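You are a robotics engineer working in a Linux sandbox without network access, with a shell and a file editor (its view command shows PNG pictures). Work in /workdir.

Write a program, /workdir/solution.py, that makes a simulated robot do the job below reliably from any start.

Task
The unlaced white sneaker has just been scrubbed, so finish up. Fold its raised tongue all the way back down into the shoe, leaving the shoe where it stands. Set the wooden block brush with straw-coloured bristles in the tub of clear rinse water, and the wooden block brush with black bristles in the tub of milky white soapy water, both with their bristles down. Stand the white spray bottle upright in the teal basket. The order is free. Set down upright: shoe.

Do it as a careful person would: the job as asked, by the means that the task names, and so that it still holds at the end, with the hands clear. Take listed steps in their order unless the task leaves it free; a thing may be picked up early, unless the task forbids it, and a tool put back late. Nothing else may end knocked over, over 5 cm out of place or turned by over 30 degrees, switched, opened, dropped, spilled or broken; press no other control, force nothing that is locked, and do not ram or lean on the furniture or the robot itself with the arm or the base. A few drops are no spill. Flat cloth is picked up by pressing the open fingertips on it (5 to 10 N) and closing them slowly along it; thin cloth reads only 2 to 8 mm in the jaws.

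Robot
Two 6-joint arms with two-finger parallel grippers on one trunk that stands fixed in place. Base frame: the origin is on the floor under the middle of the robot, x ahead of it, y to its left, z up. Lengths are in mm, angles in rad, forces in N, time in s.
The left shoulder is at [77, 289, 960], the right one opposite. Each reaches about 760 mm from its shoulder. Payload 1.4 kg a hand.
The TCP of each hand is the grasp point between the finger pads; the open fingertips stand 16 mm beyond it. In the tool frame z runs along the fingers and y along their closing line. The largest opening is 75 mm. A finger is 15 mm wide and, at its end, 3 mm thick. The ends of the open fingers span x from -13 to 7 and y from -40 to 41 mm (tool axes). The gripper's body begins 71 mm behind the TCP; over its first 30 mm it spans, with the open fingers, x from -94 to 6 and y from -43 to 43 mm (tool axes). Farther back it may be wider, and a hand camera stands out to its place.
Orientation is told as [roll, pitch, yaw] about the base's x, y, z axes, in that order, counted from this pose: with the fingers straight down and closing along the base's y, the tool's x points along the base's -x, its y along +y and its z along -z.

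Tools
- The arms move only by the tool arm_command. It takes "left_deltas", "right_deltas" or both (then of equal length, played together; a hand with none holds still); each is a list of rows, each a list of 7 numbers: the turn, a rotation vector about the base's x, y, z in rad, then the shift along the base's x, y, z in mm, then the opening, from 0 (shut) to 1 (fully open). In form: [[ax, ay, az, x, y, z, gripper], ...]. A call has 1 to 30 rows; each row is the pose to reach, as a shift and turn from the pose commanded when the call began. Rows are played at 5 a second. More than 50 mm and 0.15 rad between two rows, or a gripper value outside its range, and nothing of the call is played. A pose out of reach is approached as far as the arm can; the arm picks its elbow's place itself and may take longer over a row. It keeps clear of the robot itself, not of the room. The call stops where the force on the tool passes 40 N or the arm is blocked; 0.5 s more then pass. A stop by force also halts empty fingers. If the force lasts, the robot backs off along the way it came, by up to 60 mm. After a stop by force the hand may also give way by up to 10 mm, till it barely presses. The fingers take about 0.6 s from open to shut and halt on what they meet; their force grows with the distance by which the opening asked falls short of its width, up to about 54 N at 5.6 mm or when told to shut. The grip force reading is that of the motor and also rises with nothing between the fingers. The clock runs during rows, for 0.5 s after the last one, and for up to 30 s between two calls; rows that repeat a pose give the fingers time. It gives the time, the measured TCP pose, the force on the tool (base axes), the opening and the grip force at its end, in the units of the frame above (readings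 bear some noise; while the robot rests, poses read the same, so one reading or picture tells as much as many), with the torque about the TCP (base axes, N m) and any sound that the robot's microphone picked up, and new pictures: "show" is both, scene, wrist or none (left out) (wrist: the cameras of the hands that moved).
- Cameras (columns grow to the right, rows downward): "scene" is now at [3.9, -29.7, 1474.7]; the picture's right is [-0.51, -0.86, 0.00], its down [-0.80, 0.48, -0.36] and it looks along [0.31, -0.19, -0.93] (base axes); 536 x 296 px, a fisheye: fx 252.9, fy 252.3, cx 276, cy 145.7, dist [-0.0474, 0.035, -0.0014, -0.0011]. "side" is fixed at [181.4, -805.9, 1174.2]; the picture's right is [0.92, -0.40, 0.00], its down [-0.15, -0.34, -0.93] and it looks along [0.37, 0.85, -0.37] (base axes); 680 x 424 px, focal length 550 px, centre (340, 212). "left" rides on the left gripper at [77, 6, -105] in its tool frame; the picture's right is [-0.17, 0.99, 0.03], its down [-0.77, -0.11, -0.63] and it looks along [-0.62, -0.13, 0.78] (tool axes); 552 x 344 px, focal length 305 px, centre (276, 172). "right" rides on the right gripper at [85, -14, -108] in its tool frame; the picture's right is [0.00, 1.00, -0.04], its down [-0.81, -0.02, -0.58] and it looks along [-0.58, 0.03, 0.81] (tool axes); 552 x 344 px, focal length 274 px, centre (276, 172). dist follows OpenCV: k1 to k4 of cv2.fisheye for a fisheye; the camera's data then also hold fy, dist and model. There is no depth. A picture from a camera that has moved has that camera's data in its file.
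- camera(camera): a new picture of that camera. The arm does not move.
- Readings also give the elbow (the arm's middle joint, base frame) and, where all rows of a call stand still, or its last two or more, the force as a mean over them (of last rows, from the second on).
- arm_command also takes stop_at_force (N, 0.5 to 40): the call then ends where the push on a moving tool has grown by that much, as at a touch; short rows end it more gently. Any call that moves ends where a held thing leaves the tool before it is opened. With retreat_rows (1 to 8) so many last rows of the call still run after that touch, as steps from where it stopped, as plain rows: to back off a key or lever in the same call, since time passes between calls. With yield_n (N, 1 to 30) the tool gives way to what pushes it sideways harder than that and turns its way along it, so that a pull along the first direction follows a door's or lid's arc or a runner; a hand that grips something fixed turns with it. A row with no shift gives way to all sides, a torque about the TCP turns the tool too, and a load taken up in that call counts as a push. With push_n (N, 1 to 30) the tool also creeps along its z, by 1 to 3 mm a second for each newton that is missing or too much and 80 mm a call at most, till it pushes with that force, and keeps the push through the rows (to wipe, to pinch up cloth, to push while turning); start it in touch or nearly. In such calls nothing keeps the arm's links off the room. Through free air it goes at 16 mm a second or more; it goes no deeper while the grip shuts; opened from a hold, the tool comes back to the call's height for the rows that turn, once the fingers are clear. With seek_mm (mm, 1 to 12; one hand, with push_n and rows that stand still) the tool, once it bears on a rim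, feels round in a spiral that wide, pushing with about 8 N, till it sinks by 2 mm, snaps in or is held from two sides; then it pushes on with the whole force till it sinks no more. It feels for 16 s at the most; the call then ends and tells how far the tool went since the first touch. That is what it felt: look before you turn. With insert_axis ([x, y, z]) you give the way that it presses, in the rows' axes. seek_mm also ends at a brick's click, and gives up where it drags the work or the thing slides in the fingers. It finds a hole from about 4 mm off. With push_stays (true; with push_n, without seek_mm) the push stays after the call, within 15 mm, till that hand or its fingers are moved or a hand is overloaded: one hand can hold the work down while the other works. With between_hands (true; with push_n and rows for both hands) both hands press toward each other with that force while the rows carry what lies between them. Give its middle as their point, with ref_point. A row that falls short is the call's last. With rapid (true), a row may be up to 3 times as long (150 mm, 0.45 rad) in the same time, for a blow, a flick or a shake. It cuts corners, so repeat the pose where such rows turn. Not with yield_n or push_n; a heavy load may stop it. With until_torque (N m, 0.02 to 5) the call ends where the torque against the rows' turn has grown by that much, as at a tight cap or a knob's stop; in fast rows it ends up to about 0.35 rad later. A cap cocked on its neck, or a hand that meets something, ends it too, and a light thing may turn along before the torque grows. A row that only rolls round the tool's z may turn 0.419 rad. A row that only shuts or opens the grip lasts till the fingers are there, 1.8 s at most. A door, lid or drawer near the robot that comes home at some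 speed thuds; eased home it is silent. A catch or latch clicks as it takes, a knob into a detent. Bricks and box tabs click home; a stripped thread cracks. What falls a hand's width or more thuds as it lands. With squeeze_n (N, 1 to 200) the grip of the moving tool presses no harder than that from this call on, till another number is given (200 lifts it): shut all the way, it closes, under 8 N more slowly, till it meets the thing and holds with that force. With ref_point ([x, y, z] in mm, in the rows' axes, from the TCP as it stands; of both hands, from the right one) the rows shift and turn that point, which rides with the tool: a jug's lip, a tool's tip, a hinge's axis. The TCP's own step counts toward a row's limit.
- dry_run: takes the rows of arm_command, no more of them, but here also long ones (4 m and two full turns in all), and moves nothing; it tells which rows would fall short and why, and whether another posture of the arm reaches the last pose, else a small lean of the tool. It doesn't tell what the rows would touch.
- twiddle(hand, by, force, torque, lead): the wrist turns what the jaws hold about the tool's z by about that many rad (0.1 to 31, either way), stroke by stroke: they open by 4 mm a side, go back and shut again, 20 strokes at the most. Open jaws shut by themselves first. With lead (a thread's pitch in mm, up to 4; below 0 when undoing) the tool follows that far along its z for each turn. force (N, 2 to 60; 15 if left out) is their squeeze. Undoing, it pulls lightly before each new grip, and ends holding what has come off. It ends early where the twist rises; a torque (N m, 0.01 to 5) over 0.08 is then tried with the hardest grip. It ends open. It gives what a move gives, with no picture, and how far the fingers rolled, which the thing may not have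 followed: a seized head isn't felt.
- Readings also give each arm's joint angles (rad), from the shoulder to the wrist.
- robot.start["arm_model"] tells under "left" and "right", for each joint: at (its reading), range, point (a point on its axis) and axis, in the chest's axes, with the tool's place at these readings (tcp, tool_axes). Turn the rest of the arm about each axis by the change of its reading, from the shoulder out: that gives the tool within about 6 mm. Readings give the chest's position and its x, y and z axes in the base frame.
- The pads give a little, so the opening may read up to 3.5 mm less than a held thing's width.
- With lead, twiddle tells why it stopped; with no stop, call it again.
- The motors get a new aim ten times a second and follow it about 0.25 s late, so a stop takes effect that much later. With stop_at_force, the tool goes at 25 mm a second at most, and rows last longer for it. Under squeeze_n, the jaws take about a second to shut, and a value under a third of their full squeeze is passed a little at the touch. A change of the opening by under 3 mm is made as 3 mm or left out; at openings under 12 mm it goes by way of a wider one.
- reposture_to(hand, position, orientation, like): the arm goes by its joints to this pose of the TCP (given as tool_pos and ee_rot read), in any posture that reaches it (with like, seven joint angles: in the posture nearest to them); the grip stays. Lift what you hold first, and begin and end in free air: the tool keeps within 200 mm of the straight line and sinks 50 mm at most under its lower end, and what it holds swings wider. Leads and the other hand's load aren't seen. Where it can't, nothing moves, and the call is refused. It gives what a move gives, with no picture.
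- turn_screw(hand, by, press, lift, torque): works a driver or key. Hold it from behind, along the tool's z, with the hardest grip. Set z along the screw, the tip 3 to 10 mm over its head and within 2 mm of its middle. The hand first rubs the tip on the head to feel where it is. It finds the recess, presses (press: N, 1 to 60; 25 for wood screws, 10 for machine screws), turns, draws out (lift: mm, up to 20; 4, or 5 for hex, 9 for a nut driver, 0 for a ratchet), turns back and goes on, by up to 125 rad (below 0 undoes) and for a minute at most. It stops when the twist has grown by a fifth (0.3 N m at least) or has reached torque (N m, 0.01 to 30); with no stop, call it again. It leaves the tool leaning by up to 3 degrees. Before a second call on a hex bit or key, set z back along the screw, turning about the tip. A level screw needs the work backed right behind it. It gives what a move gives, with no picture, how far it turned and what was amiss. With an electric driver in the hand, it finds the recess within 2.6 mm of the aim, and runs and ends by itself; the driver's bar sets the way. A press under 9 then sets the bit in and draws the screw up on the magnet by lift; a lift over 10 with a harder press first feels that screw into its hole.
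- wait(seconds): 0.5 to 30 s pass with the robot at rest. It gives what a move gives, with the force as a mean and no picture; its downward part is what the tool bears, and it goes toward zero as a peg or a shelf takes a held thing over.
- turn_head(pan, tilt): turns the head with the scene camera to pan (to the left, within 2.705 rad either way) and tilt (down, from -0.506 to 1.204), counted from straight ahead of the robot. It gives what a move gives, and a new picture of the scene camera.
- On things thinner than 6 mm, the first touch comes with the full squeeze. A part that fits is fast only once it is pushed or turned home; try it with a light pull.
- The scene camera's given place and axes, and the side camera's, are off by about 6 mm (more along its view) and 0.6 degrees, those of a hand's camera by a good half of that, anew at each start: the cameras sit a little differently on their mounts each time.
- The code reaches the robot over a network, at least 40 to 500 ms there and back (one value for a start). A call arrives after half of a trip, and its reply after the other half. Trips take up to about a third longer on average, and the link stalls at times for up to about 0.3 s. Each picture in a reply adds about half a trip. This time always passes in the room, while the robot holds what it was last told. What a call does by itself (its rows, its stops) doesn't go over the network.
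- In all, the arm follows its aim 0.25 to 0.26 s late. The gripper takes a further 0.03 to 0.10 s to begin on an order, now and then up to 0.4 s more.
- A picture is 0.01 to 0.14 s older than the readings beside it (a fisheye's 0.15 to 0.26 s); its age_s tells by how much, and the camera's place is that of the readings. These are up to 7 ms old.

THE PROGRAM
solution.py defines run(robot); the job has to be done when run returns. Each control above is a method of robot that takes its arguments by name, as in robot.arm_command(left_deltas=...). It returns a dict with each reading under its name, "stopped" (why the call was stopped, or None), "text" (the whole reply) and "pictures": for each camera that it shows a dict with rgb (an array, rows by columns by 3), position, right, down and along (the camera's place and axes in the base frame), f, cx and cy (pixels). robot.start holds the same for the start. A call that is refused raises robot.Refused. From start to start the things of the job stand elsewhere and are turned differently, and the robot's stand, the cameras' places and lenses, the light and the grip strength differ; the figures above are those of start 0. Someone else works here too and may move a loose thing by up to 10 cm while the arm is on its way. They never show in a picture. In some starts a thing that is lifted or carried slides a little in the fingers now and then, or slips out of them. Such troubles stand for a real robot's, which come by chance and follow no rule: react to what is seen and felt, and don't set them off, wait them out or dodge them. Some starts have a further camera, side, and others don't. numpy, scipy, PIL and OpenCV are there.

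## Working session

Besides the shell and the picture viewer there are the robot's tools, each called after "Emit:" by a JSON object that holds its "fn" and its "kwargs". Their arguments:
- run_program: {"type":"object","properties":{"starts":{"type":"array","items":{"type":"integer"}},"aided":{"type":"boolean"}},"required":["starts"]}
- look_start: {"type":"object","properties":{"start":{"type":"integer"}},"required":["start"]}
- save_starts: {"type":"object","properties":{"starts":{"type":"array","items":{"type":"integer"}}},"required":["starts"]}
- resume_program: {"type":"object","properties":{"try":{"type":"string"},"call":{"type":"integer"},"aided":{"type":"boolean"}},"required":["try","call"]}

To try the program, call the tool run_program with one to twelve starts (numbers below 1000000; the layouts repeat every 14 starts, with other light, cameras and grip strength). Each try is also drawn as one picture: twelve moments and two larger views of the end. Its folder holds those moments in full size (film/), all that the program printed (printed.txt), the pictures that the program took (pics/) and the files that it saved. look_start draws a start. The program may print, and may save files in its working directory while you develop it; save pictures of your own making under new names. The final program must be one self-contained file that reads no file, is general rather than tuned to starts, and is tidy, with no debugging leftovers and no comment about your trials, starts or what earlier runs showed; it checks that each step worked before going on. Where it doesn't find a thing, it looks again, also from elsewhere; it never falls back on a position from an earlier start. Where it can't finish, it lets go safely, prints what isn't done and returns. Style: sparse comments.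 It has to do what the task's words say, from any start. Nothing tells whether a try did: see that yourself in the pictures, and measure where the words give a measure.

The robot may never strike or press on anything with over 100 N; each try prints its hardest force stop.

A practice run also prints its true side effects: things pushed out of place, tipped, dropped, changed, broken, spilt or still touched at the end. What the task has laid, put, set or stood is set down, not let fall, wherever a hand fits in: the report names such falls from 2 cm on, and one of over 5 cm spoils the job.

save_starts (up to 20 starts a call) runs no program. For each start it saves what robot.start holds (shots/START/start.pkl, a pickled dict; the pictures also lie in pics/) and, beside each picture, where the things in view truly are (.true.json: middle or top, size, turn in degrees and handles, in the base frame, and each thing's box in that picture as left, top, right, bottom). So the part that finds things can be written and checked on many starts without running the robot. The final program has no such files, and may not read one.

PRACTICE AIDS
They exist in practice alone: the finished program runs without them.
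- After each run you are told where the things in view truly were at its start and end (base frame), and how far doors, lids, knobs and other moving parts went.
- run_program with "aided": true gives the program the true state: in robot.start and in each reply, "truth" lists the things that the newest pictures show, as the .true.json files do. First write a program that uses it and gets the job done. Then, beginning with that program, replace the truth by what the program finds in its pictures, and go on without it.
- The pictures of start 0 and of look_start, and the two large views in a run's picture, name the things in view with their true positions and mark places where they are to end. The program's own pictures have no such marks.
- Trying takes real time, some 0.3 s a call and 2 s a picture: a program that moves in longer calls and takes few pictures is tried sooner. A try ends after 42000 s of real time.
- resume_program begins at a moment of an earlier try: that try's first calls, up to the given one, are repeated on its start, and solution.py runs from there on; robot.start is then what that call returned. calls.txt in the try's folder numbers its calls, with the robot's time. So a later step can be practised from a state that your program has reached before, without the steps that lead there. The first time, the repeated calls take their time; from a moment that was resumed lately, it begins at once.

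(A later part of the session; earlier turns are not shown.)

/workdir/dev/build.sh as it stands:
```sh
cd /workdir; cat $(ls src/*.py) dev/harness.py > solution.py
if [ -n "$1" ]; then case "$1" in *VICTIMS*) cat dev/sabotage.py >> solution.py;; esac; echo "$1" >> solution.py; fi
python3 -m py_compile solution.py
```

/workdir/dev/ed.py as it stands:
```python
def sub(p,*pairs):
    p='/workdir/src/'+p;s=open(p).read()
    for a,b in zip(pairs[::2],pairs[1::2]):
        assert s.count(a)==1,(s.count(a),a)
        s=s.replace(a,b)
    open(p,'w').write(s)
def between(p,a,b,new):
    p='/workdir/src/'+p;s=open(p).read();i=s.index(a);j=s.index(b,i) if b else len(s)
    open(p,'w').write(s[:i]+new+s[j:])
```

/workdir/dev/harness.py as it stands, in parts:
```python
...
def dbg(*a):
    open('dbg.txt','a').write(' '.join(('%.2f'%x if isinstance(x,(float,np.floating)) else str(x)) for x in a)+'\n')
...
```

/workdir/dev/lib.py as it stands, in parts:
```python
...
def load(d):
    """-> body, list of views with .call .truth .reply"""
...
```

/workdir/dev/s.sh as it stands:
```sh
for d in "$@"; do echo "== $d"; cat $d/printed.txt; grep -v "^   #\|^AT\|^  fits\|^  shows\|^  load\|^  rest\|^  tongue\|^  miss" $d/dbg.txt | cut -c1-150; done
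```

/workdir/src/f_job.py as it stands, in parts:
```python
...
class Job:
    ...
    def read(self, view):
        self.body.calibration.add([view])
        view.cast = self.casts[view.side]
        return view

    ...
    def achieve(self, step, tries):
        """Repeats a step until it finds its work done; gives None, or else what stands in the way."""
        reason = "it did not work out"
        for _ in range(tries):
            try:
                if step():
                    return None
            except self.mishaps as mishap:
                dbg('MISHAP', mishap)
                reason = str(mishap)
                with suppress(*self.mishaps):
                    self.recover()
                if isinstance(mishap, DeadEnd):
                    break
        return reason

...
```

Emit:
{"fn": "run_program", "kwargs": {"starts": [205,103,104,105,106,2,4,9,129,130], "aided": true}}

```text
start 205: the program ran to its end; ended at 332 s after 158 calls; force stops 0; side effects: none; picture: runs/021_start205/film.png
truly, at the start (base frame, mm): sneaker tongue middle [454.0, 55.0, 902.0], turned to 94.9 degrees (shut 0.0, open 115.0); pale shoe brush middle [383.0, -231.0, 784.0], turned 3.0 degrees; rinse box top [623.0, -254.0, 769.0], turned -78.0 degrees; black bristle brush middle [402.0, -46.0, 783.0], turned 8.0 degrees; suds box top [622.0, -98.0, 769.0], turned 82.0 degrees; shoe cleaner bottle middle [387.0, 297.0, 838.0], turned -105.0 degrees; basket top [586.0, 272.0, 769.0], turned 16.0 degrees; shoe cleaner spray top middle [387.0, 297.0, 909.0], turned -105.0 degrees; shoe cleaner spray button middle [387.0, 297.0, 933.0], slid to -0.0 (shut 0.0, open 6.0); teal basket middle [586.0, 272.0, 830.0], turned 16.0 degrees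; rinse water box middle [623.0, -254.0, 799.0], turned -78.0 degrees; black trainer middle [627.0, -486.0, 820.0], turned 88.0 degrees; unlaced white sneaker middle [544.0, 53.0, 820.0], turned 178.0 degrees; soapy water box middle [622.0, -98.0, 797.0], turned 82.0 degrees; black trainer middle [745.0, -470.0, 820.0], turned 91.0 degrees
truly, at the end (base frame, mm): sneaker tongue middle [555.0, 52.0, 867.0], turned to -0.0 degrees (shut 0.0, open 115.0); pale shoe brush middle [624.0, -254.0, 789.0], turned 12.0 degrees; rinse box top [623.0, -254.0, 769.0], turned -78.0 degrees; black bristle brush middle [619.0, -96.0, 789.0], turned -5.0 degrees; suds box top [622.0, -98.0, 769.0], turned 82.0 degrees; shoe cleaner bottle middle [590.0, 271.0, 842.0], turned -107.0 degrees; basket top [586.0, 272.0, 769.0], turned 16.0 degrees
truly, parts that move: sneaker tongue turns from 0 (shut) to 115 (open) degrees: 94.9 at the start, -0 to 94.9 on the way, -0 at the end; shoe cleaner spray button slides from 0 (shut) to 6 (open) mm: -0 at the start, -0 to -0 on the way, -0 at the end

start 103: the program ran to its end; ended at 485 s after 233 calls; force stops 0; side effects: none; picture: runs/021_start103/film.png
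truly, at the start (base frame, mm): sneaker tongue middle [449.0, 24.0, 801.0], turned to 92.3 degrees (shut 0.0, open 115.0); pale shoe brush middle [452.0, -252.0, 695.0], turned 13.0 degrees; rinse box top [580.0, -112.0, 683.0], turned -56.0 degrees; black bristle brush middle [429.0, -135.0, 694.0], turned -7.0 degrees; suds box top [597.0, -261.0, 683.0], turned 89.0 degrees; shoe cleaner bottle middle [337.0, 37.0, 743.0], turned 101.0 degrees; shoe cleaner spray button middle [337.0, 37.0, 827.0], slid to -0.0 (shut 0.0, open 5.0); shoe cleaner spray top middle [337.0, 37.0, 806.0], turned 101.0 degrees; rinse water box middle [580.0, -112.0, 706.0], turned -56.0 degrees; soapy water box middle [597.0, -261.0, 705.0], turned 89.0 degrees; unlaced white sneaker middle [525.0, 25.0, 728.0], turned -179.0 degrees; teal basket middle [541.0, 204.0, 736.0], turned 85.0 degrees
truly, at the end (base frame, mm): sneaker tongue middle [536.0, 24.0, 770.0], turned to -0.0 degrees (shut 0.0, open 115.0); pale shoe brush middle [585.0, -112.0, 698.0], turned 35.0 degrees; rinse box top [580.0, -112.0, 683.0], turned -56.0 degrees; black bristle brush middle [603.0, -260.0, 698.0], turned -1.0 degrees; suds box top [597.0, -261.0, 683.0], turned 89.0 degrees; shoe cleaner bottle middle [547.0, 198.0, 747.0], turned 126.0 degrees; basket top [541.0, 204.0, 683.0], turned 85.0 degrees
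truly, parts that move: sneaker tongue turns from 0 (shut) to 115 (open) degrees: 92.3 at the start, -0 to 92.3 on the way, -0 at the end; shoe cleaner spray button slides from 0 (shut) to 5 (open) mm: -0 at the start, -0 to -0 on the way, -0 at the end

start 104: the program ran to its end; ended at 405 s after 188 calls; force stops 0; side effects: none; picture: runs/021_start104/film.png
truly, at the start (base frame, mm): sneaker tongue middle [546.0, 3.0, 806.0], turned to 96.0 degrees (shut 0.0, open 115.0); pale shoe brush middle [512.0, -282.0, 701.0], turned 149.0 degrees; rinse box top [670.0, -89.0, 688.0], turned -73.0 degrees; black bristle brush middle [444.0, -129.0, 701.0], turned 24.0 degrees; suds box top [667.0, -224.0, 688.0], turned -89.0 degrees; shoe cleaner bottle middle [424.0, 117.0, 749.0], turned -28.0 degrees; basket top [518.0, 242.0, 688.0], turned 176.0 degrees; shoe cleaner spray button middle [424.0, 117.0, 834.0], slid to -0.0 (shut 0.0, open 5.0); shoe cleaner spray top middle [424.0, 117.0, 812.0], turned -28.0 degrees; teal basket middle [518.0, 242.0, 740.0], turned 176.0 degrees; soapy water box middle [667.0, -224.0, 713.0], turned -89.0 degrees; unlaced white sneaker middle [605.0, 58.0, 734.0], turned -137.0 degrees; rinse water box middle [670.0, -89.0, 713.0], turned -73.0 degrees
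truly, at the end (base frame, mm): sneaker tongue middle [612.0, 64.0, 776.0], turned to -0.0 degrees (shut 0.0, open 115.0); pale shoe brush middle [673.0, -90.0, 704.0], turned -163.0 degrees; rinse box top [670.0, -89.0, 688.0], turned -73.0 degrees; black bristle brush middle [666.0, -221.0, 707.0], turned 3.0 degrees; suds box top [667.0, -224.0, 688.0], turned -89.0 degrees; shoe cleaner bottle middle [523.0, 238.0, 753.0], turned 43.0 degrees; basket top [518.0, 242.0, 688.0], turned 176.0 degrees
truly, parts that move: sneaker tongue turns from 0 (shut) to 115 (open) degrees: 96 at the start, -0 to 96 on the way, -0 at the end; shoe cleaner spray button slides from 0 (shut) to 5 (open) mm: -0 at the start, -0 to -0 on the way, -0 at the end

start 105: the program ran to its end; ended at 433 s after 187 calls; force stops 0; side effects: none; picture: runs/021_start105/film.png
truly, at the start (base frame, mm): sneaker tongue middle [452.0, 132.0, 911.0], turned to 97.4 degrees (shut 0.0, open 115.0); pale shoe brush middle [436.0, -289.0, 794.0], turned 46.0 degrees; rinse box top [668.0, -174.0, 779.0], turned -90.0 degrees; black bristle brush middle [353.0, -65.0, 793.0], turned 93.0 degrees; suds box top [636.0, -9.0, 779.0], turned -71.0 degrees; shoe cleaner bottle middle [309.0, 400.0, 848.0], turned 127.0 degrees; shoe cleaner spray top middle [309.0, 400.0, 920.0], turned 127.0 degrees; shoe cleaner spray button middle [309.0, 400.0, 944.0], slid to -0.0 (shut 0.0, open 6.0); teal basket middle [574.0, 357.0, 838.0], turned -63.0 degrees; unlaced white sneaker middle [546.0, 136.0, 830.0], turned -178.0 degrees; rinse water box middle [668.0, -174.0, 809.0], turned -90.0 degrees; black trainer middle [703.0, -404.0, 830.0], turned 100.0 degrees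; soapy water box middle [636.0, -9.0, 807.0], turned -71.0 degrees; black trainer middle [808.0, -371.0, 830.0], turned 97.0 degrees
truly, at the end (base frame, mm): sneaker tongue middle [559.0, 135.0, 878.0], turned to -0.0 degrees (shut 0.0, open 115.0); pale shoe brush middle [672.0, -176.0, 799.0], turned 0.0 degrees; rinse box top [668.0, -174.0, 779.0], turned -90.0 degrees; black bristle brush middle [642.0, -9.0, 799.0], turned 20.0 degrees; suds box top [636.0, -9.0, 779.0], turned -71.0 degrees; shoe cleaner bottle middle [581.0, 359.0, 852.0], turned 106.0 degrees; shoe cleaner spray button middle [581.0, 359.0, 948.0], slid to -0.0 (shut 0.0, open 6.0); shoe cleaner spray top middle [581.0, 359.0, 924.0], turned 106.0 degrees; teal basket middle [574.0, 357.0, 838.0], turned -63.0 degrees
truly, parts that move: sneaker tongue turns from 0 (shut) to 115 (open) degrees: 97.4 at the start, -0 to 97.4 on the way, -0 at the end; shoe cleaner spray button slides from 0 (shut) to 6 (open) mm: -0 at the start, -0 to -0 on the way, -0 at the end

start 106: the program ran to its end; ended at 348 s after 172 calls; force stops 0; side effects: none; picture: runs/021_start106/film.png
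truly, at the start (base frame, mm): sneaker tongue middle [393.0, 29.0, 903.0], turned to 100.4 degrees (shut 0.0, open 115.0); pale shoe brush middle [400.0, -294.0, 790.0], turned 121.0 degrees; rinse box top [505.0, -133.0, 775.0], turned -86.0 degrees; black bristle brush middle [283.0, -93.0, 788.0], turned -13.0 degrees; suds box top [552.0, -303.0, 774.0], turned -99.0 degrees; shoe cleaner bottle middle [350.0, 267.0, 843.0], turned -114.0 degrees; shoe cleaner spray top middle [350.0, 267.0, 913.0], turned -114.0 degrees; shoe cleaner spray button middle [350.0, 267.0, 938.0], slid to -0.0 (shut 0.0, open 6.0); teal basket middle [533.0, 234.0, 836.0], turned 97.0 degrees; soapy water box middle [552.0, -303.0, 800.0], turned -99.0 degrees; rinse water box middle [505.0, -133.0, 805.0], turned -86.0 degrees; black trainer middle [527.0, -526.0, 825.0], turned 88.0 degrees; unlaced white sneaker middle [488.0, 20.0, 825.0], turned 175.0 degrees; black trainer middle [640.0, -518.0, 825.0], turned 85.0 degrees
truly, at the end (base frame, mm): sneaker tongue middle [500.0, 18.0, 873.0], turned to -0.0 degrees (shut 0.0, open 115.0); pale shoe brush middle [512.0, -132.0, 795.0], turned -177.0 degrees; rinse box top [505.0, -133.0, 775.0], turned -86.0 degrees; black bristle brush middle [554.0, -302.0, 794.0], turned -8.0 degrees; suds box top [552.0, -303.0, 774.0], turned -99.0 degrees; shoe cleaner bottle middle [542.0, 233.0, 847.0], turned -115.0 degrees; basket top [533.0, 234.0, 775.0], turned 97.0 degrees; black trainer middle [527.0, -526.0, 825.0], turned 88.0 degrees; sponge middle [482.0, -731.0, 787.0]; shoe cleaner spray button middle [542.0, 233.0, 942.0], slid to -0.0 (shut 0.0, open 6.0); shoe cleaner spray top middle [542.0, 233.0, 918.0], turned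 -115.0 degrees
truly, parts that move: sneaker tongue turns from 0 (shut) to 115 (open) degrees: 100.4 at the start, -0 to 100.4 on the way, -0 at the end; shoe cleaner spray button slides from 0 (shut) to 6 (open) mm: -0 at the start, -0 to -0 on the way, -0 at the end

start 2: the program ran to its end; ended at 400 s after 159 calls; force stops 0; side effects: none; picture: runs/021_start2/film.png
truly, at the start (base frame, mm): sneaker tongue middle [497.0, -19.0, 916.0], turned to 100.4 degrees (shut 0.0, open 115.0); pale shoe brush middle [514.0, -273.0, 800.0], turned -154.0 degrees; rinse box top [707.0, -296.0, 784.0], turned -85.0 degrees; black bristle brush middle [465.0, -196.0, 799.0], turned 72.0 degrees; suds box top [697.0, -138.0, 784.0], turned -91.0 degrees; shoe cleaner bottle middle [398.0, 243.0, 854.0], turned 9.0 degrees; shoe cleaner spray top middle [398.0, 243.0, 927.0], turned 9.0 degrees; shoe cleaner spray button middle [398.0, 243.0, 952.0], slid to -0.0 (shut 0.0, open 6.0); teal basket middle [661.0, 218.0, 846.0], turned 95.0 degrees; rinse water box middle [707.0, -296.0, 815.0], turned -85.0 degrees; unlaced white sneaker middle [593.0, 0.0, 836.0], turned -169.0 degrees; soapy water box middle [697.0, -138.0, 813.0], turned -91.0 degrees; black trainer middle [726.0, -534.0, 836.0], turned 98.0 degrees
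truly, at the end (base frame, mm): sneaker tongue middle [604.0, 2.0, 885.0], turned to -0.0 degrees (shut 0.0, open 115.0); pale shoe brush middle [712.0, -299.0, 804.0], turned -175.0 degrees; rinse box top [707.0, -296.0, 784.0], turned -85.0 degrees; black bristle brush middle [695.0, -138.0, 805.0], turned 0.0 degrees; shoe cleaner bottle middle [664.0, 215.0, 858.0], turned 16.0 degrees
truly, parts that move: sneaker tongue turns from 0 (shut) to 115 (open) degrees: 100.4 at the start, -0 to 100.4 on the way, -0 at the end; shoe cleaner spray button slides from 0 (shut) to 6 (open) mm: -0 at the start, -0 to -0 on the way, -0 at the end

start 4: the program ran to its end; ended at 424 s after 199 calls; force stops 0; side effects: none; picture: runs/021_start4/film.png
truly, at the start (base frame, mm): sneaker tongue middle [489.0, 113.0, 799.0], turned to 112.8 degrees (shut 0.0, open 115.0); pale shoe brush middle [500.0, -203.0, 705.0], turned -89.0 degrees; rinse box top [678.0, -138.0, 692.0], turned -67.0 degrees; black bristle brush middle [526.0, -92.0, 703.0], turned -2.0 degrees; suds box top [685.0, -7.0, 692.0], turned -84.0 degrees; shoe cleaner bottle middle [443.0, 300.0, 754.0], turned 146.0 degrees; shoe cleaner spray button middle [443.0, 300.0, 839.0], slid to -0.0 (shut 0.0, open 5.0); shoe cleaner spray top middle [443.0, 300.0, 817.0], turned 146.0 degrees; unlaced white sneaker middle [585.0, 115.0, 738.0], turned -179.0 degrees; teal basket middle [628.0, 304.0, 745.0], turned -88.0 degrees
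truly, at the end (base frame, mm): sneaker tongue middle [596.0, 115.0, 780.0], turned to -0.0 degrees (shut 0.0, open 115.0); pale shoe brush middle [686.0, -139.0, 709.0], turned -158.0 degrees; rinse box top [678.0, -139.0, 692.0], turned -67.0 degrees; black bristle brush middle [678.0, -4.0, 708.0], turned 9.0 degrees; suds box top [685.0, -7.0, 692.0], turned -84.0 degrees; shoe cleaner bottle middle [632.0, 302.0, 757.0], turned 152.0 degrees
truly, parts that move: sneaker tongue turns from 0 (shut) to 115 (open) degrees: 112.8 at the start, -0 to 112.8 on the way, -0 at the end; shoe cleaner spray button slides from 0 (shut) to 5 (open) mm: -0 at the start, -0 to -0 on the way, -0 at the end

start 9: the program ran to its end; ended at 344 s after 154 calls; force stops 0; side effects: none; picture: runs/021_start9/film.png
truly, at the start (base frame, mm): sneaker tongue middle [454.0, 55.0, 902.0], turned to 94.9 degrees (shut 0.0, open 115.0); pale shoe brush middle [383.0, -231.0, 784.0], turned 3.0 degrees; rinse box top [623.0, -254.0, 769.0], turned -78.0 degrees; black bristle brush middle [402.0, -46.0, 783.0], turned 8.0 degrees; suds box top [622.0, -98.0, 769.0], turned 82.0 degrees; shoe cleaner bottle middle [387.0, 297.0, 838.0], turned -105.0 degrees; basket top [586.0, 272.0, 769.0], turned 16.0 degrees; shoe cleaner spray top middle [387.0, 297.0, 909.0], turned -105.0 degrees; shoe cleaner spray button middle [387.0, 297.0, 933.0], slid to -0.0 (shut 0.0, open 6.0); teal basket middle [586.0, 272.0, 830.0], turned 16.0 degrees; rinse water box middle [623.0, -254.0, 799.0], turned -78.0 degrees; black trainer middle [627.0, -486.0, 820.0], turned 88.0 degrees; unlaced white sneaker middle [544.0, 53.0, 820.0], turned 178.0 degrees; soapy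 water box middle [622.0, -98.0, 797.0], turned 82.0 degrees; black trainer middle [745.0, -470.0, 820.0], turned 91.0 degrees
truly, at the end (base frame, mm): sneaker tongue middle [555.0, 52.0, 867.0], turned to -0.0 degrees (shut 0.0, open 115.0); pale shoe brush middle [623.0, -253.0, 789.0], turned 12.0 degrees; rinse box top [623.0, -254.0, 769.0], turned -78.0 degrees; black bristle brush middle [617.0, -94.0, 789.0], turned -8.0 degrees; suds box top [622.0, -98.0, 769.0], turned 82.0 degrees; shoe cleaner bottle middle [589.0, 272.0, 842.0], turned -107.0 degrees; basket top [586.0, 272.0, 769.0], turned 16.0 degrees
truly, parts that move: sneaker tongue turns from 0 (shut) to 115 (open) degrees: 94.9 at the start, -0 to 94.9 on the way, -0 at the end; shoe cleaner spray button slides from 0 (shut) to 6 (open) mm: -0 at the start, -0 to -0 on the way, -0 at the end

start 129: the program ran to its end; ended at 342 s after 156 calls; force stops 0; side effects: none; picture: runs/021_start129/film.png
truly, at the start (base frame, mm): sneaker tongue middle [414.0, -30.0, 911.0], turned to 100.4 degrees (shut 0.0, open 115.0); pale shoe brush middle [329.0, -333.0, 794.0], turned -23.0 degrees; rinse box top [548.0, -170.0, 780.0], turned -87.0 degrees; black bristle brush middle [340.0, -223.0, 793.0], turned -148.0 degrees; suds box top [538.0, -330.0, 780.0], turned 75.0 degrees; shoe cleaner bottle middle [335.0, 133.0, 850.0], turned 92.0 degrees; basket top [597.0, 217.0, 780.0], turned -10.0 degrees; soapy water box middle [538.0, -330.0, 806.0], turned 75.0 degrees; shoe cleaner spray top middle [335.0, 133.0, 922.0], turned 92.0 degrees; shoe cleaner spray button middle [335.0, 133.0, 947.0], slid to -0.0 (shut 0.0, open 6.0); rinse water box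 middle [548.0, -170.0, 808.0], turned -87.0 degrees; teal basket middle [597.0, 217.0, 841.0], turned -10.0 degrees; black trainer middle [532.0, -564.0, 832.0], turned 84.0 degrees; unlaced white sneaker middle [508.0, -6.0, 832.0], turned -166.0 degrees; black trainer middle [651.0, -567.0, 832.0], turned 86.0 degrees
truly, at the end (base frame, mm): sneaker tongue middle [519.0, -4.0, 880.0], turned to -0.0 degrees (shut 0.0, open 115.0); pale shoe brush middle [552.0, -171.0, 798.0], turned 2.0 degrees; rinse box top [548.0, -170.0, 780.0], turned -87.0 degrees; black bristle brush middle [538.0, -328.0, 799.0], turned 164.0 degrees; suds box top [538.0, -330.0, 780.0], turned 75.0 degrees; shoe cleaner bottle middle [578.0, 219.0, 854.0], turned 115.0 degrees; black trainer middle [532.0, -564.0, 832.0], turned 84.0 degrees; soapy water box middle [538.0, -330.0, 806.0], turned 75.0 degrees
truly, parts that move: sneaker tongue turns from 0 (shut) to 115 (open) degrees: 100.4 at the start, -0 to 100.4 on the way, -0 at the end; shoe cleaner spray button slides from 0 (shut) to 6 (open) mm: -0 at the start, -0 to -0 on the way, -0 at the end

start 130: the program ran to its end; ended at 378 s after 170 calls; force stops 0; side effects: none; picture: runs/021_start130/film.png
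truly, at the start (base frame, mm): sneaker tongue middle [489.0, 112.0, 799.0], turned to 112.8 degrees (shut 0.0, open 115.0); pale shoe brush middle [500.0, -203.0, 705.0], turned -89.0 degrees; rinse box top [678.0, -139.0, 692.0], turned -67.0 degrees; black bristle brush middle [526.0, -92.0, 703.0], turned -2.0 degrees; suds box top [685.0, -7.0, 692.0], turned -84.0 degrees; shoe cleaner bottle middle [443.0, 300.0, 754.0], turned 146.0 degrees; shoe cleaner spray button middle [443.0, 300.0, 839.0], slid to -0.0 (shut 0.0, open 5.0); shoe cleaner spray top middle [443.0, 300.0, 817.0], turned 146.0 degrees; unlaced white sneaker middle [585.0, 115.0, 738.0], turned -179.0 degrees; teal basket middle [628.0, 304.0, 745.0], turned -88.0 degrees
truly, at the end (base frame, mm): sneaker tongue middle [596.0, 115.0, 780.0], turned to -0.0 degrees (shut 0.0, open 115.0); pale shoe brush middle [681.0, -138.0, 709.0], turned -157.0 degrees; rinse box top [678.0, -139.0, 692.0], turned -67.0 degrees; black bristle brush middle [676.0, -1.0, 708.0], turned 10.0 degrees; suds box top [685.0, -8.0, 692.0], turned -84.0 degrees; shoe cleaner bottle middle [636.0, 300.0, 757.0], turned 145.0 degrees
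truly, parts that move: sneaker tongue turns from 0 (shut) to 115 (open) degrees: 112.8 at the start, -0 to 112.8 on the way, -0 at the end; shoe cleaner spray button slides from 0 (shut) to 5 (open) mm: -0 at the start, -0 to -0 on the way, -0 at the end
```

```bash
cd /workdir && cat > dev/l.sh <<'EOF'
for d in "$@"; do echo "${d#runs/} $(cat $d/printed.txt; grep -h "^  load\|^grip\|^MISHAP\|^CRASH\|^SAB" $d/dbg.txt | sed 's/^grip \([a-z]*\).*/|\1/; s/  load//; s/MISHAP stopped in row \([0-9]*\).*left the tool.*/SLIP\1/; s/MISHAP.*not where it was/MOVED/' | tr -s ' ' | tr '\n' ' ')"; done
EOF
sh dev/l.sh runs/021*; python3 - <<'EOF'
import pickle,glob
for d in sorted(glob.glob('runs/021*')):
    L=pickle.load(open(d+'/log.pkl','rb'));o=[]
    for i,(n,kw,r) in enumerate(L):
        if 'squeeze_n' in kw:
            h='left' if 'left_deltas' in kw else 'right';q=L[i+1][2]
            o.append('%.1f/%d>%.1f/%d'%(r[h+'_gripper_width'],r[h+'_grip_force'],q[h+'_gripper_width'],q[h+'_grip_force']))
    print(d[9:],*o)
EOF
```

```text
021_start103 |bottle SLIP6 |bottle  0.39 [-1.7 0.3 0.5] -0.72 |straw MOVED |straw  0.50 [ 1.3 -0.1 -0.8] 0.10 |black SLIP8 |black SLIP7 |black  0.64 [ 0. -0. -0.1] 0.31 
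021_start104 |bottle  0.53 [ 0.6 -1.4 -2.4] -0.79 |straw  0.16 [-0.1 0.1 -1.3] 0.02 |black MOVED |black  0.77 [-0.7 0.2 -1.9] -1.30 
021_start105 |bottle  0.37 [-1.9 0.3 0.1] -2.58 |straw SLIP6 |straw  0.53 [ 3.3 -0. 0.1] -0.13 |black  -0.00 [-0.3 -0.1 -0.7] -0.31 
021_start106 |bottle  0.42 [-1. 0.6 0.8] -1.75 |straw  0.32 [0. 0.5 1.9] 0.21 |black MOVED |black  0.59 [ 0. -0.3 -4.5] -2.36 
021_start129 |bottle  0.48 [-4.2 -0.5 0.4] -0.78 |straw  0.61 [ 2.4 -0.6 -2.7] -2.04 |black  0.83 [-1.2 1. -3. ] -2.08 
021_start130 |bottle  0.36 [-2.2 -1.3 -1.5] -1.14 |straw  0.13 [0.8 0.3 1.3] 0.59 |black MOVED |black  0.07 [-0.1 -0. -0.8] -0.29 
021_start2 |bottle  0.39 [ 2.8 -0.2 0.7] 1.76 |straw  0.32 [ 0.8 0.4 -0.1] -0.04 |black  0.04 [-0.4 0. 0.5] -1.07 
021_start205 |bottle  0.36 [-1.7 -0.1 -1.1] 0.68 |straw  0.77 [-1.3 0.1 1.1] 0.63 |black  0.21 [-2.1 0.4 1.9] 0.26 
021_start4 |bottle SLIP5 |bottle  0.45 [-1.3 -0.8 -0.9] -1.09 |straw  0.06 [0.9 0.3 1.3] -0.08 |black MOVED |black  0.09 [0. 0. 0.2] -0.04 
021_start9 |bottle  0.40 [-1. 0.7 -0.9] -0.65 |straw  0.72 [ 1.1 0.7 -1.2] 0.06 |black  0.19 [-1. 0.3 1.4] 0.39 
start103 44.4/33>10.4/0 44.9/33>44.9/33 27.5/32>27.5/33 30.4/36>0.0/34 30.4/36>0.0/13 30.4/35>30.4/35
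start104 44.6/40>44.6/40 29.2/40>29.2/39 34.6/40>34.6/39
start105 51.3/34>51.3/34 35.7/34>0.0/2 35.7/34>35.7/34 39.1/34>39.1/34
start106 50.6/35>50.6/35 35.5/36>35.5/36 36.5/38>36.2/38
start129 51.6/41>51.6/41 32.8/39>32.8/39 36.0/39>35.7/39
start130 45.6/34>45.6/34 29.6/35>29.6/35 30.8/36>30.8/37
start2 51.5/33>51.5/33 36.3/32>36.3/33 39.5/32>39.5/32
start205 50.4/34>50.4/33 35.3/37>35.3/37 38.8/34>38.8/35
start4 45.6/34>15.3/16 45.6/33>45.6/34 29.7/35>29.7/35 30.9/33>30.9/33
start9 50.3/34>50.3/34 35.5/36>35.5/35 38.8/33>38.8/33
```

```bash
cd /workdir && cat > /tmp/e.py <<'EOF'
exec(open('/workdir/dev/ed.py').read())
sub('f_job.py','''                reason = str(mishap)
''','''                reason = str(mishap)
                print("Setback: %s." % reason)
''')
EOF
python3 /tmp/e.py; sed -i 's/cat $d\/printed.txt;/grep -v ^Setback $d\/printed.txt;/' dev/l.sh dev/s.sh; sh dev/build.sh "VICTIMS=['straw brush','black brush'];SEED=3;CARRY=0;SHARE=(.2,.6);LEAN=12"
```

```text
(no output)
```

Emit:
{"fn": "run_program", "kwargs": {"starts": [100,103,106,108,111,129], "aided": true}}

```text
start 100: the program ran to its end; ended at 675 s after 277 calls; force stops 0; side effects: none; picture: runs/022_start100/film.png
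truly, at the start (base frame, mm): sneaker tongue middle [497.0, -19.0, 916.0], turned to 100.4 degrees (shut 0.0, open 115.0); pale shoe brush middle [514.0, -273.0, 800.0], turned -154.0 degrees; rinse box top [707.0, -296.0, 784.0], turned -85.0 degrees; black bristle brush middle [465.0, -196.0, 799.0], turned 72.0 degrees; suds box top [697.0, -138.0, 784.0], turned -91.0 degrees; shoe cleaner bottle middle [398.0, 243.0, 854.0], turned 9.0 degrees; shoe cleaner spray top middle [398.0, 243.0, 927.0], turned 9.0 degrees; shoe cleaner spray button middle [398.0, 243.0, 952.0], slid to -0.0 (shut 0.0, open 6.0); teal basket middle [661.0, 218.0, 846.0], turned 95.0 degrees; rinse water box middle [707.0, -296.0, 815.0], turned -85.0 degrees; unlaced white sneaker middle [593.0, 0.0, 836.0], turned -169.0 degrees; soapy water box middle [697.0, -138.0, 813.0], turned -91.0 degrees; black trainer middle [726.0, -534.0, 836.0], turned 98.0 degrees
truly, at the end (base frame, mm): sneaker tongue middle [604.0, 2.0, 885.0], turned to -0.0 degrees (shut 0.0, open 115.0); pale shoe brush middle [711.0, -294.0, 804.0], turned -175.0 degrees; rinse box top [707.0, -296.0, 784.0], turned -85.0 degrees; black bristle brush middle [692.0, -139.0, 805.0], turned 0.0 degrees; suds box top [697.0, -138.0, 784.0], turned -91.0 degrees; shoe cleaner bottle middle [668.0, 214.0, 858.0], turned 17.0 degrees; basket top [661.0, 218.0, 784.0], turned 95.0 degrees
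truly, parts that move: sneaker tongue turns from 0 (shut) to 115 (open) degrees: 100.4 at the start, -0 to 100.4 on the way, -0 at the end; shoe cleaner spray button slides from 0 (shut) to 6 (open) mm: -0 at the start, -0 to -0 on the way, -0 at the end
Setback: sabotage.
Setback: sabotage.
Setback: the black brush is not where it was.

start 103: the program ran to its end; ended at 463 s after 235 calls; force stops 0; side effects: none; picture: runs/022_start103/film.png
truly, at the start (base frame, mm): sneaker tongue middle [449.0, 24.0, 801.0], turned to 92.3 degrees (shut 0.0, open 115.0); pale shoe brush middle [452.0, -252.0, 695.0], turned 13.0 degrees; rinse box top [580.0, -112.0, 683.0], turned -56.0 degrees; black bristle brush middle [429.0, -135.0, 694.0], turned -7.0 degrees; suds box top [597.0, -261.0, 683.0], turned 89.0 degrees; shoe cleaner bottle middle [337.0, 37.0, 743.0], turned 101.0 degrees; shoe cleaner spray button middle [337.0, 37.0, 827.0], slid to -0.0 (shut 0.0, open 5.0); shoe cleaner spray top middle [337.0, 37.0, 806.0], turned 101.0 degrees; rinse water box middle [580.0, -112.0, 706.0], turned -56.0 degrees; soapy water box middle [597.0, -261.0, 705.0], turned 89.0 degrees; unlaced white sneaker middle [525.0, 25.0, 728.0], turned -179.0 degrees; teal basket middle [541.0, 204.0, 736.0], turned 85.0 degrees
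truly, at the end (base frame, mm): sneaker tongue middle [535.0, 25.0, 770.0], turned to -0.0 degrees (shut 0.0, open 115.0); pale shoe brush middle [584.0, -113.0, 698.0], turned 34.0 degrees; rinse box top [580.0, -112.0, 683.0], turned -56.0 degrees; black bristle brush middle [603.0, -260.0, 699.0], turned 0.0 degrees; suds box top [597.0, -261.0, 683.0], turned 89.0 degrees; shoe cleaner bottle middle [554.0, 197.0, 747.0], turned 117.0 degrees; basket top [541.0, 204.0, 683.0], turned 85.0 degrees
truly, parts that move: sneaker tongue turns from 0 (shut) to 115 (open) degrees: 92.3 at the start, -0 to 92.3 on the way, -0 at the end; shoe cleaner spray button slides from 0 (shut) to 5 (open) mm: -0 at the start, -0 to -0 on the way, -0 at the end
Setback: sabotage.
Setback: the black brush is not where it was.
Setback: stopped in row 6 (right hand): the held thing left the tool; the commanded pose is now the measured one.

start 106: the program ran to its end; ended at 670 s after 330 calls; force stops 0; side effects: none; picture: runs/022_start106/film.png
truly, at the start (base frame, mm): sneaker tongue middle [393.0, 29.0, 903.0], turned to 100.4 degrees (shut 0.0, open 115.0); pale shoe brush middle [400.0, -294.0, 790.0], turned 121.0 degrees; rinse box top [505.0, -133.0, 775.0], turned -86.0 degrees; black bristle brush middle [283.0, -93.0, 788.0], turned -13.0 degrees; suds box top [552.0, -303.0, 774.0], turned -99.0 degrees; shoe cleaner bottle middle [350.0, 267.0, 843.0], turned -114.0 degrees; shoe cleaner spray top middle [350.0, 267.0, 913.0], turned -114.0 degrees; shoe cleaner spray button middle [350.0, 267.0, 938.0], slid to -0.0 (shut 0.0, open 6.0); teal basket middle [533.0, 234.0, 836.0], turned 97.0 degrees; soapy water box middle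 [552.0, -303.0, 800.0], turned -99.0 degrees; rinse water box middle [505.0, -133.0, 805.0], turned -86.0 degrees; black trainer middle [527.0, -526.0, 825.0], turned 88.0 degrees; unlaced white sneaker middle [488.0, 20.0, 825.0], turned 175.0 degrees; black trainer middle [640.0, -518.0, 825.0], turned 85.0 degrees
truly, at the end (base frame, mm): sneaker tongue middle [501.0, 18.0, 873.0], turned to -0.0 degrees (shut 0.0, open 115.0); pale shoe brush middle [509.0, -131.0, 795.0], turned -176.0 degrees; rinse box top [512.0, -130.0, 775.0], turned -86.0 degrees; black bristle brush middle [555.0, -305.0, 794.0], turned 171.0 degrees; suds box top [552.0, -303.0, 774.0], turned -98.0 degrees; shoe cleaner bottle middle [543.0, 233.0, 847.0], turned -116.0 degrees; basket top [533.0, 234.0, 775.0], turned 97.0 degrees; black trainer middle [527.0, -526.0, 825.0], turned 88.0 degrees; sponge middle [482.0, -731.0, 787.0]; shoe cleaner spray button middle [543.0, 233.0, 942.0], slid to -0.0 (shut 0.0, open 6.0); shoe cleaner spray top middle [543.0, 233.0, 918.0], turned -116.0 degrees
truly, parts that move: sneaker tongue turns from 0 (shut) to 115 (open) degrees: 100.4 at the start, -0 to 100.4 on the way, -0 at the end; shoe cleaner spray button slides from 0 (shut) to 6 (open) mm: -0 at the start, -0 to -0 on the way, -0 at the end
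Setback: sabotage.
Setback: stopped in row 6 (right hand): the held thing left the tool; the commanded pose is now the measured one.
Setback: stopped in row 9 (right hand): the held thing left the tool; the commanded pose is now the measured one.
Setback: sabotage.

start 108: the program ran to its end; ended at 828 s after 348 calls; force stops 0; side effects: black brush tipped; suds box tipped; suds box on the floor; spilled 189 ml or g; suds box was pushed out of place; rinse box was pushed out of place; picture: runs/022_start108/film.png
truly, at the start (base frame, mm): sneaker tongue middle [416.0, 53.0, 808.0], turned to 109.6 degrees (shut 0.0, open 115.0); pale shoe brush middle [357.0, -251.0, 710.0], turned -28.0 degrees; rinse box top [529.0, -230.0, 697.0], turned -87.0 degrees; black bristle brush middle [459.0, -91.0, 710.0], turned -68.0 degrees; suds box top [597.0, -90.0, 697.0], turned -91.0 degrees; shoe cleaner bottle middle [329.0, 77.0, 759.0], turned -72.0 degrees; basket top [536.0, 252.0, 697.0], turned 4.0 degrees; shoe cleaner spray button middle [329.0, 77.0, 846.0], slid to -0.0 (shut 0.0, open 5.0); shoe cleaner spray top middle [329.0, 77.0, 824.0], turned -72.0 degrees; rinse water box middle [529.0, -230.0, 722.0], turned -87.0 degrees; soapy water box middle [597.0, -90.0, 722.0], turned -91.0 degrees; unlaced white sneaker middle [511.0, 62.0, 743.0], turned -175.0 degrees; teal basket middle [536.0, 252.0, 753.0], turned 4.0 degrees
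truly, at the end (base frame, mm): sneaker tongue middle [521.0, 62.0, 787.0], turned to -0.0 degrees (shut 0.0, open 115.0); pale shoe brush middle [465.0, -342.0, 713.0], turned -18.0 degrees; rinse box top [466.0, -339.0, 697.0], turned -108.0 degrees; black bristle brush middle [374.0, -194.0, 710.0], turned -175.0 degrees; suds box top [92.0, -324.0, 48.0], turned 15.0 degrees; shoe cleaner bottle middle [518.0, 246.0, 763.0], turned -40.0 degrees; basket top [536.0, 252.0, 697.0], turned 4.0 degrees; rinse water box middle [466.0, -339.0, 722.0], turned -108.0 degrees; shoe cleaner spray button middle [518.0, 246.0, 850.0], slid to -0.0 (shut 0.0, open 5.0)
truly, parts that move: sneaker tongue turns from 0 (shut) to 115 (open) degrees: 109.6 at the start, -0 to 109.6 on the way, -0 at the end; shoe cleaner spray button slides from 0 (shut) to 5 (open) mm: -0 at the start, -0 to -0 on the way, -0 at the end
Setback: sabotage.
Setback: sabotage.
Setback: the soapy tub was not found again.
Setback: the soapy tub was not found again.
Setback: the soapy tub was not found again.
Not done: the black brush in the soapy tub (the soapy tub was not found again).

start 111: the program ran to its end; ended at 572 s after 246 calls; force stops 0; side effects: none; picture: runs/022_start111/film.png
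truly, at the start (base frame, mm): sneaker tongue middle [469.0, 74.0, 891.0], turned to 110.0 degrees (shut 0.0, open 115.0); pale shoe brush middle [498.0, -181.0, 787.0], turned -56.0 degrees; rinse box top [684.0, -206.0, 771.0], turned 96.0 degrees; black bristle brush middle [384.0, 0.0, 784.0], turned -82.0 degrees; suds box top [656.0, -62.0, 771.0], turned 89.0 degrees; shoe cleaner bottle middle [393.0, 284.0, 839.0], turned 128.0 degrees; shoe cleaner spray top middle [393.0, 284.0, 909.0], turned 128.0 degrees; shoe cleaner spray button middle [393.0, 284.0, 933.0], slid to -0.0 (shut 0.0, open 6.0); teal basket middle [556.0, 286.0, 827.0], turned -90.0 degrees; rinse water box middle [684.0, -206.0, 801.0], turned 96.0 degrees; black trainer middle [705.0, -436.0, 821.0], turned 99.0 degrees; soapy water box middle [656.0, -62.0, 797.0], turned 89.0 degrees; unlaced white sneaker middle [572.0, 79.0, 822.0], turned -177.0 degrees; black trainer middle [812.0, -417.0, 821.0], turned 92.0 degrees
truly, at the end (base frame, mm): sneaker tongue middle [584.0, 79.0, 868.0], turned to -0.0 degrees (shut 0.0, open 115.0); pale shoe brush middle [687.0, -205.0, 791.0], turned 6.0 degrees; rinse box top [684.0, -206.0, 771.0], turned 96.0 degrees; black bristle brush middle [656.0, -59.0, 790.0], turned 179.0 degrees; suds box top [656.0, -62.0, 771.0], turned 89.0 degrees; shoe cleaner bottle middle [562.0, 283.0, 843.0], turned 127.0 degrees; shoe cleaner spray button middle [562.0, 283.0, 937.0], slid to -0.0 (shut 0.0, open 6.0); shoe cleaner spray top middle [562.0, 283.0, 913.0], turned 127.0 degrees
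truly, parts that move: sneaker tongue turns from 0 (shut) to 115 (open) degrees: 110 at the start, -0 to 110 on the way, -0 at the end; shoe cleaner spray button slides from 0 (shut) to 6 (open) mm: -0 at the start, -0 to -0 on the way, -0 at the end
Setback: stopped in row 7 (right hand): the held thing left the tool; the commanded pose is now the measured one.
Setback: the black brush is not where it was.
Setback: sabotage.

start 129: the program ran to its end; ended at 870 s after 382 calls; force stops 0; side effects: none; picture: runs/022_start129/film.png
truly, at the start (base frame, mm): sneaker tongue middle [414.0, -30.0, 911.0], turned to 100.4 degrees (shut 0.0, open 115.0); pale shoe brush middle [329.0, -333.0, 794.0], turned -23.0 degrees; rinse box top [548.0, -170.0, 780.0], turned -87.0 degrees; black bristle brush middle [340.0, -223.0, 793.0], turned -148.0 degrees; suds box top [538.0, -330.0, 780.0], turned 75.0 degrees; shoe cleaner bottle middle [335.0, 133.0, 850.0], turned 92.0 degrees; basket top [597.0, 217.0, 780.0], turned -10.0 degrees; soapy water box middle [538.0, -330.0, 806.0], turned 75.0 degrees; shoe cleaner spray top middle [335.0, 133.0, 922.0], turned 92.0 degrees; shoe cleaner spray button middle [335.0, 133.0, 947.0], slid to -0.0 (shut 0.0, open 6.0); rinse water box middle [548.0, -170.0, 808.0], turned -87.0 degrees; teal basket middle [597.0, 217.0, 841.0], turned -10.0 degrees; black trainer middle [532.0, -564.0, 832.0], turned 84.0 degrees; unlaced white sneaker middle [508.0, -6.0, 832.0], turned -166.0 degrees; black trainer middle [651.0, -567.0, 832.0], turned 86.0 degrees
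truly, at the end (base frame, mm): sneaker tongue middle [519.0, -4.0, 880.0], turned to -0.0 degrees (shut 0.0, open 115.0); pale shoe brush middle [549.0, -170.0, 798.0], turned 3.0 degrees; rinse box top [548.0, -170.0, 780.0], turned -87.0 degrees; black bristle brush middle [539.0, -331.0, 799.0], turned 164.0 degrees; suds box top [538.0, -330.0, 780.0], turned 75.0 degrees; shoe cleaner bottle middle [577.0, 218.0, 854.0], turned 117.0 degrees; black trainer middle [532.0, -564.0, 832.0], turned 84.0 degrees; soapy water box middle [538.0, -330.0, 806.0], turned 75.0 degrees
truly, parts that move: sneaker tongue turns from 0 (shut) to 115 (open) degrees: 100.4 at the start, -0 to 100.4 on the way, -0 at the end; shoe cleaner spray button slides from 0 (shut) to 6 (open) mm: -0 at the start, -0 to -0 on the way, -0 at the end
Setback: sabotage.
Setback: stopped in row 5 (right hand): the held thing left the tool; the commanded pose is now the measured one.
Setback: sabotage.
Setback: the black brush is not where it was.
Setback: the black brush is not where it was.
Setback: the black brush is not where it was.
Setback: the black brush is not where it was.
Setback: the black brush is not where it was.
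Setback: stopped in row 5 (right hand): the held thing left the tool; the commanded pose is now the measured one.
```

```bash
cd /workdir; sh dev/s.sh runs/022_start108 | cut -c1-130; awk '/SABOTAGE black/{f=1} f' runs/022_start108/dbg.txt | grep -v "^  fits" | cut -c1-170 | head -75
```

```text
== runs/022_start108
Not done: the black brush in the soapy tub (the soapy tub was not found again).
grip bottle basket 65.65 left [0.5 0.6 0. ] 28.43 21.54 44.10
grip straw brush rinse tub 45.61 right [0.4 0.  0. ] 34.00 22.67 22.95
SABOTAGE straw brush 52.61
MISHAP sabotage
grip straw brush rinse tub 45.61 right [0.4 0.  0. ] 34.00 22.67 22.95
grip black brush soapy tub 39.05 right [0.5 0.2 0. ] 22.00 11.29 27.76
SABOTAGE black brush 54.95
MISHAP sabotage
grip black brush None -inf
grip black brush None 27.45 right [0.5 0.  1.4] 35.76 6.96 20.48
MISHAP the soapy tub was not found again
MISHAP the soapy tub was not found again
MISHAP the soapy tub was not found again
cpu 246.34
SABOTAGE black brush 54.95
   #155 r 3 d [0. 0. 0.] at [443.5 -68.5 820. ] F [-0.3 -0.1  1.7] w 49.90 0.00
   #156 r 3 d [0. 0. 0.] at [444.1 -69.  821. ] F [ 0.2 -1.6  0.1] w 0.00 30.90
MISHAP sabotage
   #157 r 3 d [0. 0. 0.] at [444.1 -69.  821. ] F [ 0.2 -1.2  0.5] w 47.80 0.10
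   #158 r 8 d [ 0.2 -0.8 62.4] at [442.  -71.6 875.3] F [-1.5 -4.  -0.4] w 47.80 0.10
   #159 r 23 d [ 82.4 -28.3 -13.6] at [525.9 -94.9 873.3] F [-6.9 -3.2 -1. ] w 47.80 0.10
   #160 r 3 d [0. 0. 0.] at [526.2 -94.6 872.7] F [2.1 1.7 1.8] w 74.90 0.10
   #161 camera right
  shows soapy tub 0.87 [ 0.7  0.  -0.1] -0.73
AT soapy tub 0.82 [592.4 -90.4 723.3] -2.01 roll 0 table 693.7 [-5.6 -0.4  1.2 -0.  -0.2 -0.4 -0.2]
   #162 r 7 d [-85.7   0.5 -23.2] at [441.6 -96.3 840.2] F [5.1 2.9 0.1] w 74.90 0.10
   #163 camera right
   #164 r 12 d [-51.1  54.5  45.2] at [389.1 -44.3 886.1] F [ 4.4  2.6 -0.2] w 74.90 0.00
   #165 camera right
   #166 r 12 d [  1.2 -80.7  -0.8] at [ 389.5 -122.   886.7] F [ 3.5  1.5 -0.8] w 74.90 0.00
   #167 camera right
   #168 r 12 d [ 70.  -41.2   0.7] at [ 458.8 -163.3  892.9] F [-5.7 -1.4 -1.1] w 74.90 0.00
   #169 camera right
AT black brush 0.70 [493.4 -60.2 710.9] 79.92 roll 93 table 693.9 [-21.1   3.8 -15.1  -0.1  -0.1  -0.6  -0.3]
grip black brush None -inf
grip black brush None 27.45 right [0.5 0.  1.4] 35.76 6.96 20.48
   #170 r 7 d [ 35.   90.1 -85.3] at [496.1 -76.2 808.2] F [-4.8 -2.2  1.5] w 69.70 0.00
   #171 camera right
  shows black brush 0.80 [-2.1 -4.9  0.2] 0.81
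   #172 r 7 d [  1.1   7.5 -39.4] at [500.8 -68.6 771.6] F [ 0.1 -1.1  1.2] w 69.70 0.00
  miss [ 4.4 -1.6  3.3] 5.74
   #173 r 2 d [-3.6  1.3  0. ] at [493.9 -67.6 766.2] F [ 1.7 -0.7 -0.2] w 69.70 0.10
   #174 r 2 d [2.  0.6 0. ] at [493.9 -67.7 766.1] F [-2.4 -1.2  2.5] w 69.70 0.10
   #175 camera right
  shows black brush 0.77 [-0.7  0.7 -1.4] 0.69
   #176 r 6 d [  3.3   8.  -34.7] at [497.2 -59.5 734.5] F [-4.  -2.1  2.3] w 69.70 0.00
  miss [-1.  -2.4  1.1] 2.76
   #177 r 2 d [0.8 1.9 0. ] at [498.2 -56.9 735.2] F [-4.2 -2.5  1.5] w 69.70 0.10
   #178 camera right
  shows black brush 0.83 [-1.2  1.7 -1.6] 1.62
AT black brush 0.65 [492.2 -62.1 712.2] 80.39 roll 94 table 693.9 [-22.3   1.6 -13.9   0.4  -0.3  -0.7  -0.4]
   #179 r 3 d [0. 0. 0.] at [506.5 -52.4 737.8] F [-3.5 -1.2  0.6] w 39.50 34.80
   #180 r 30 d [-130.5 -135.4   59. ] at [ 368.4 -186.4  783.9] F [-0.5 -0.1  0.2] w 38.20 40.20
   #181 r 6 d [  1.2  -2.7 -17.6] at [ 367.1 -191.9  767.6] F [-1.  -3.1  0. ] w 38.00 40.50
   #182 camera right
  load -0.00 [-0.3  3.4  0.7] 0.07
   #183 r 6 d [  0.1   0.1 -24.1] at [ 367.4 -191.7  744.6] F [-1.4 -3.1  1.6] w 38.00 39.60
  miss [-2.6  1.2 -6.3] 6.90
   #184 r 2 d [ 2.1 -1.   0. ] at [ 369.4 -191.8  744.1] F [-1.3 -2.   0.7] w 38.00 40.30
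   #185 r 4 d [ -2.   1. -10.] at [ 367.9 -191.7  735.1] F [-1.4 -2.8  1. ] w 38.00 39.50
  miss [-2.1  1.2 -5.8] 6.25
   #186 r 2 d [ 1.7 -1.   0. ] at [ 369.  -191.5  734.7] F [-1.8 -1.8  0.4] w 38.00 39.90
   #187 r 2 d [ 0.  0. -4.] at [ 368.8 -192.1  730.5] F [-1.6 -2.2  0.9] w 38.00 39.70
   #188 r 2 d [ 0.  0. -4.] at [ 368.5 -192.4  725.7] F [-1.7 -2.2  1.2] w 38.00 39.90
   #189 r 2 d [ 0.  0. -4.] at [ 369.6 -191.4  723.7] F [-1.  -3.   1.5] w 38.00 40.20
   #190 r 2 d [ 0.  0. -4.] at [ 370.9 -191.7  722.8] F [-1.3 -0.8  2.6] w 38.00 39.80
  rest -3.08
   #191 r 3 d [0. 0. 0.] at [ 370.8 -192.2  723. ] F [-1.  -2.7  2.9] w 46.00 0.50
   #192 r 9 d [-23.6  32.5  56.6] at [ 346.2 -163.3  772.9] F [ 1.2  1.6 -3.1] w 46.00 0.00 heard: thud
   #193 r 17 d [188.7  32.6  90.4] at [ 532.6 -127.3  859.3] F [-0.7  0.  -1.3] w 46.00 0.10
   #194 r 3 d [0. 0. 0.] at [ 533.3 -127.4  860.4] F [-2.1 -0.5 -2.1] w 74.90 0.00
   #195 camera right
  shows soapy tub 0.04 [ 8.1 -0.9  0.5] 0.93
   #196 r 12 d [-37.8  95.4  49.3] at [499.5 -35.2 911.3] F [-0.4 -0.9 -0.7] w 74.90 0.00
   #197 camera right
   #198 r 15 d [  9.4 -89.    4.1] at [ 507.7 -120.4  924.6] F [1.9 1.8 2. ] w 74.90 0.10
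   #199 camera right
   #200 r 15 d [ 58.1 -64.8  -2.7] at [ 564.9 -186.   913.5] F [4.9 2.9 0.1] w 74.90 0.00
   #201 camera right
   #202 r 26 d [-357.9 -335.   105.8] at [ 211.9 -523.6 1024.6] F [ 2.4 -2.6  1.3] w 74.90 0.00
   #203 l 11 d [ 15.1 -83.9  -1.3] at [ 227.5  427.7 1024.8] F [2.2 3.2 1.6] w 74.60 0.00
   #204 camera left
   #205 l 9 d [  62.  -156.8    0.7] at [ 285.2  270.  1023.8] F [-2.9  1.1 -3.3] w 74.60 0.10
   #206 camera left
   #207 l 7 d [  17.2 -124.7    0.6] at [ 303.3  146.1 1025.3] F [-2.5  2.3 -2.7] w 74.60 0.00
   #208 camera left
   #209 l 9 d [ 93.9 171.2   0.2] at [ 395.3  312.9 1026.2] F [-1.  -2.1 -1.4] w 74.60 0.10
   #210 camera left
   #211 l 7 d [ 73.8 -89.9   1.2] at [ 471.3  227.3 1028.5] F [-6.   0.9 -2.1] w 74.60 0.00
```

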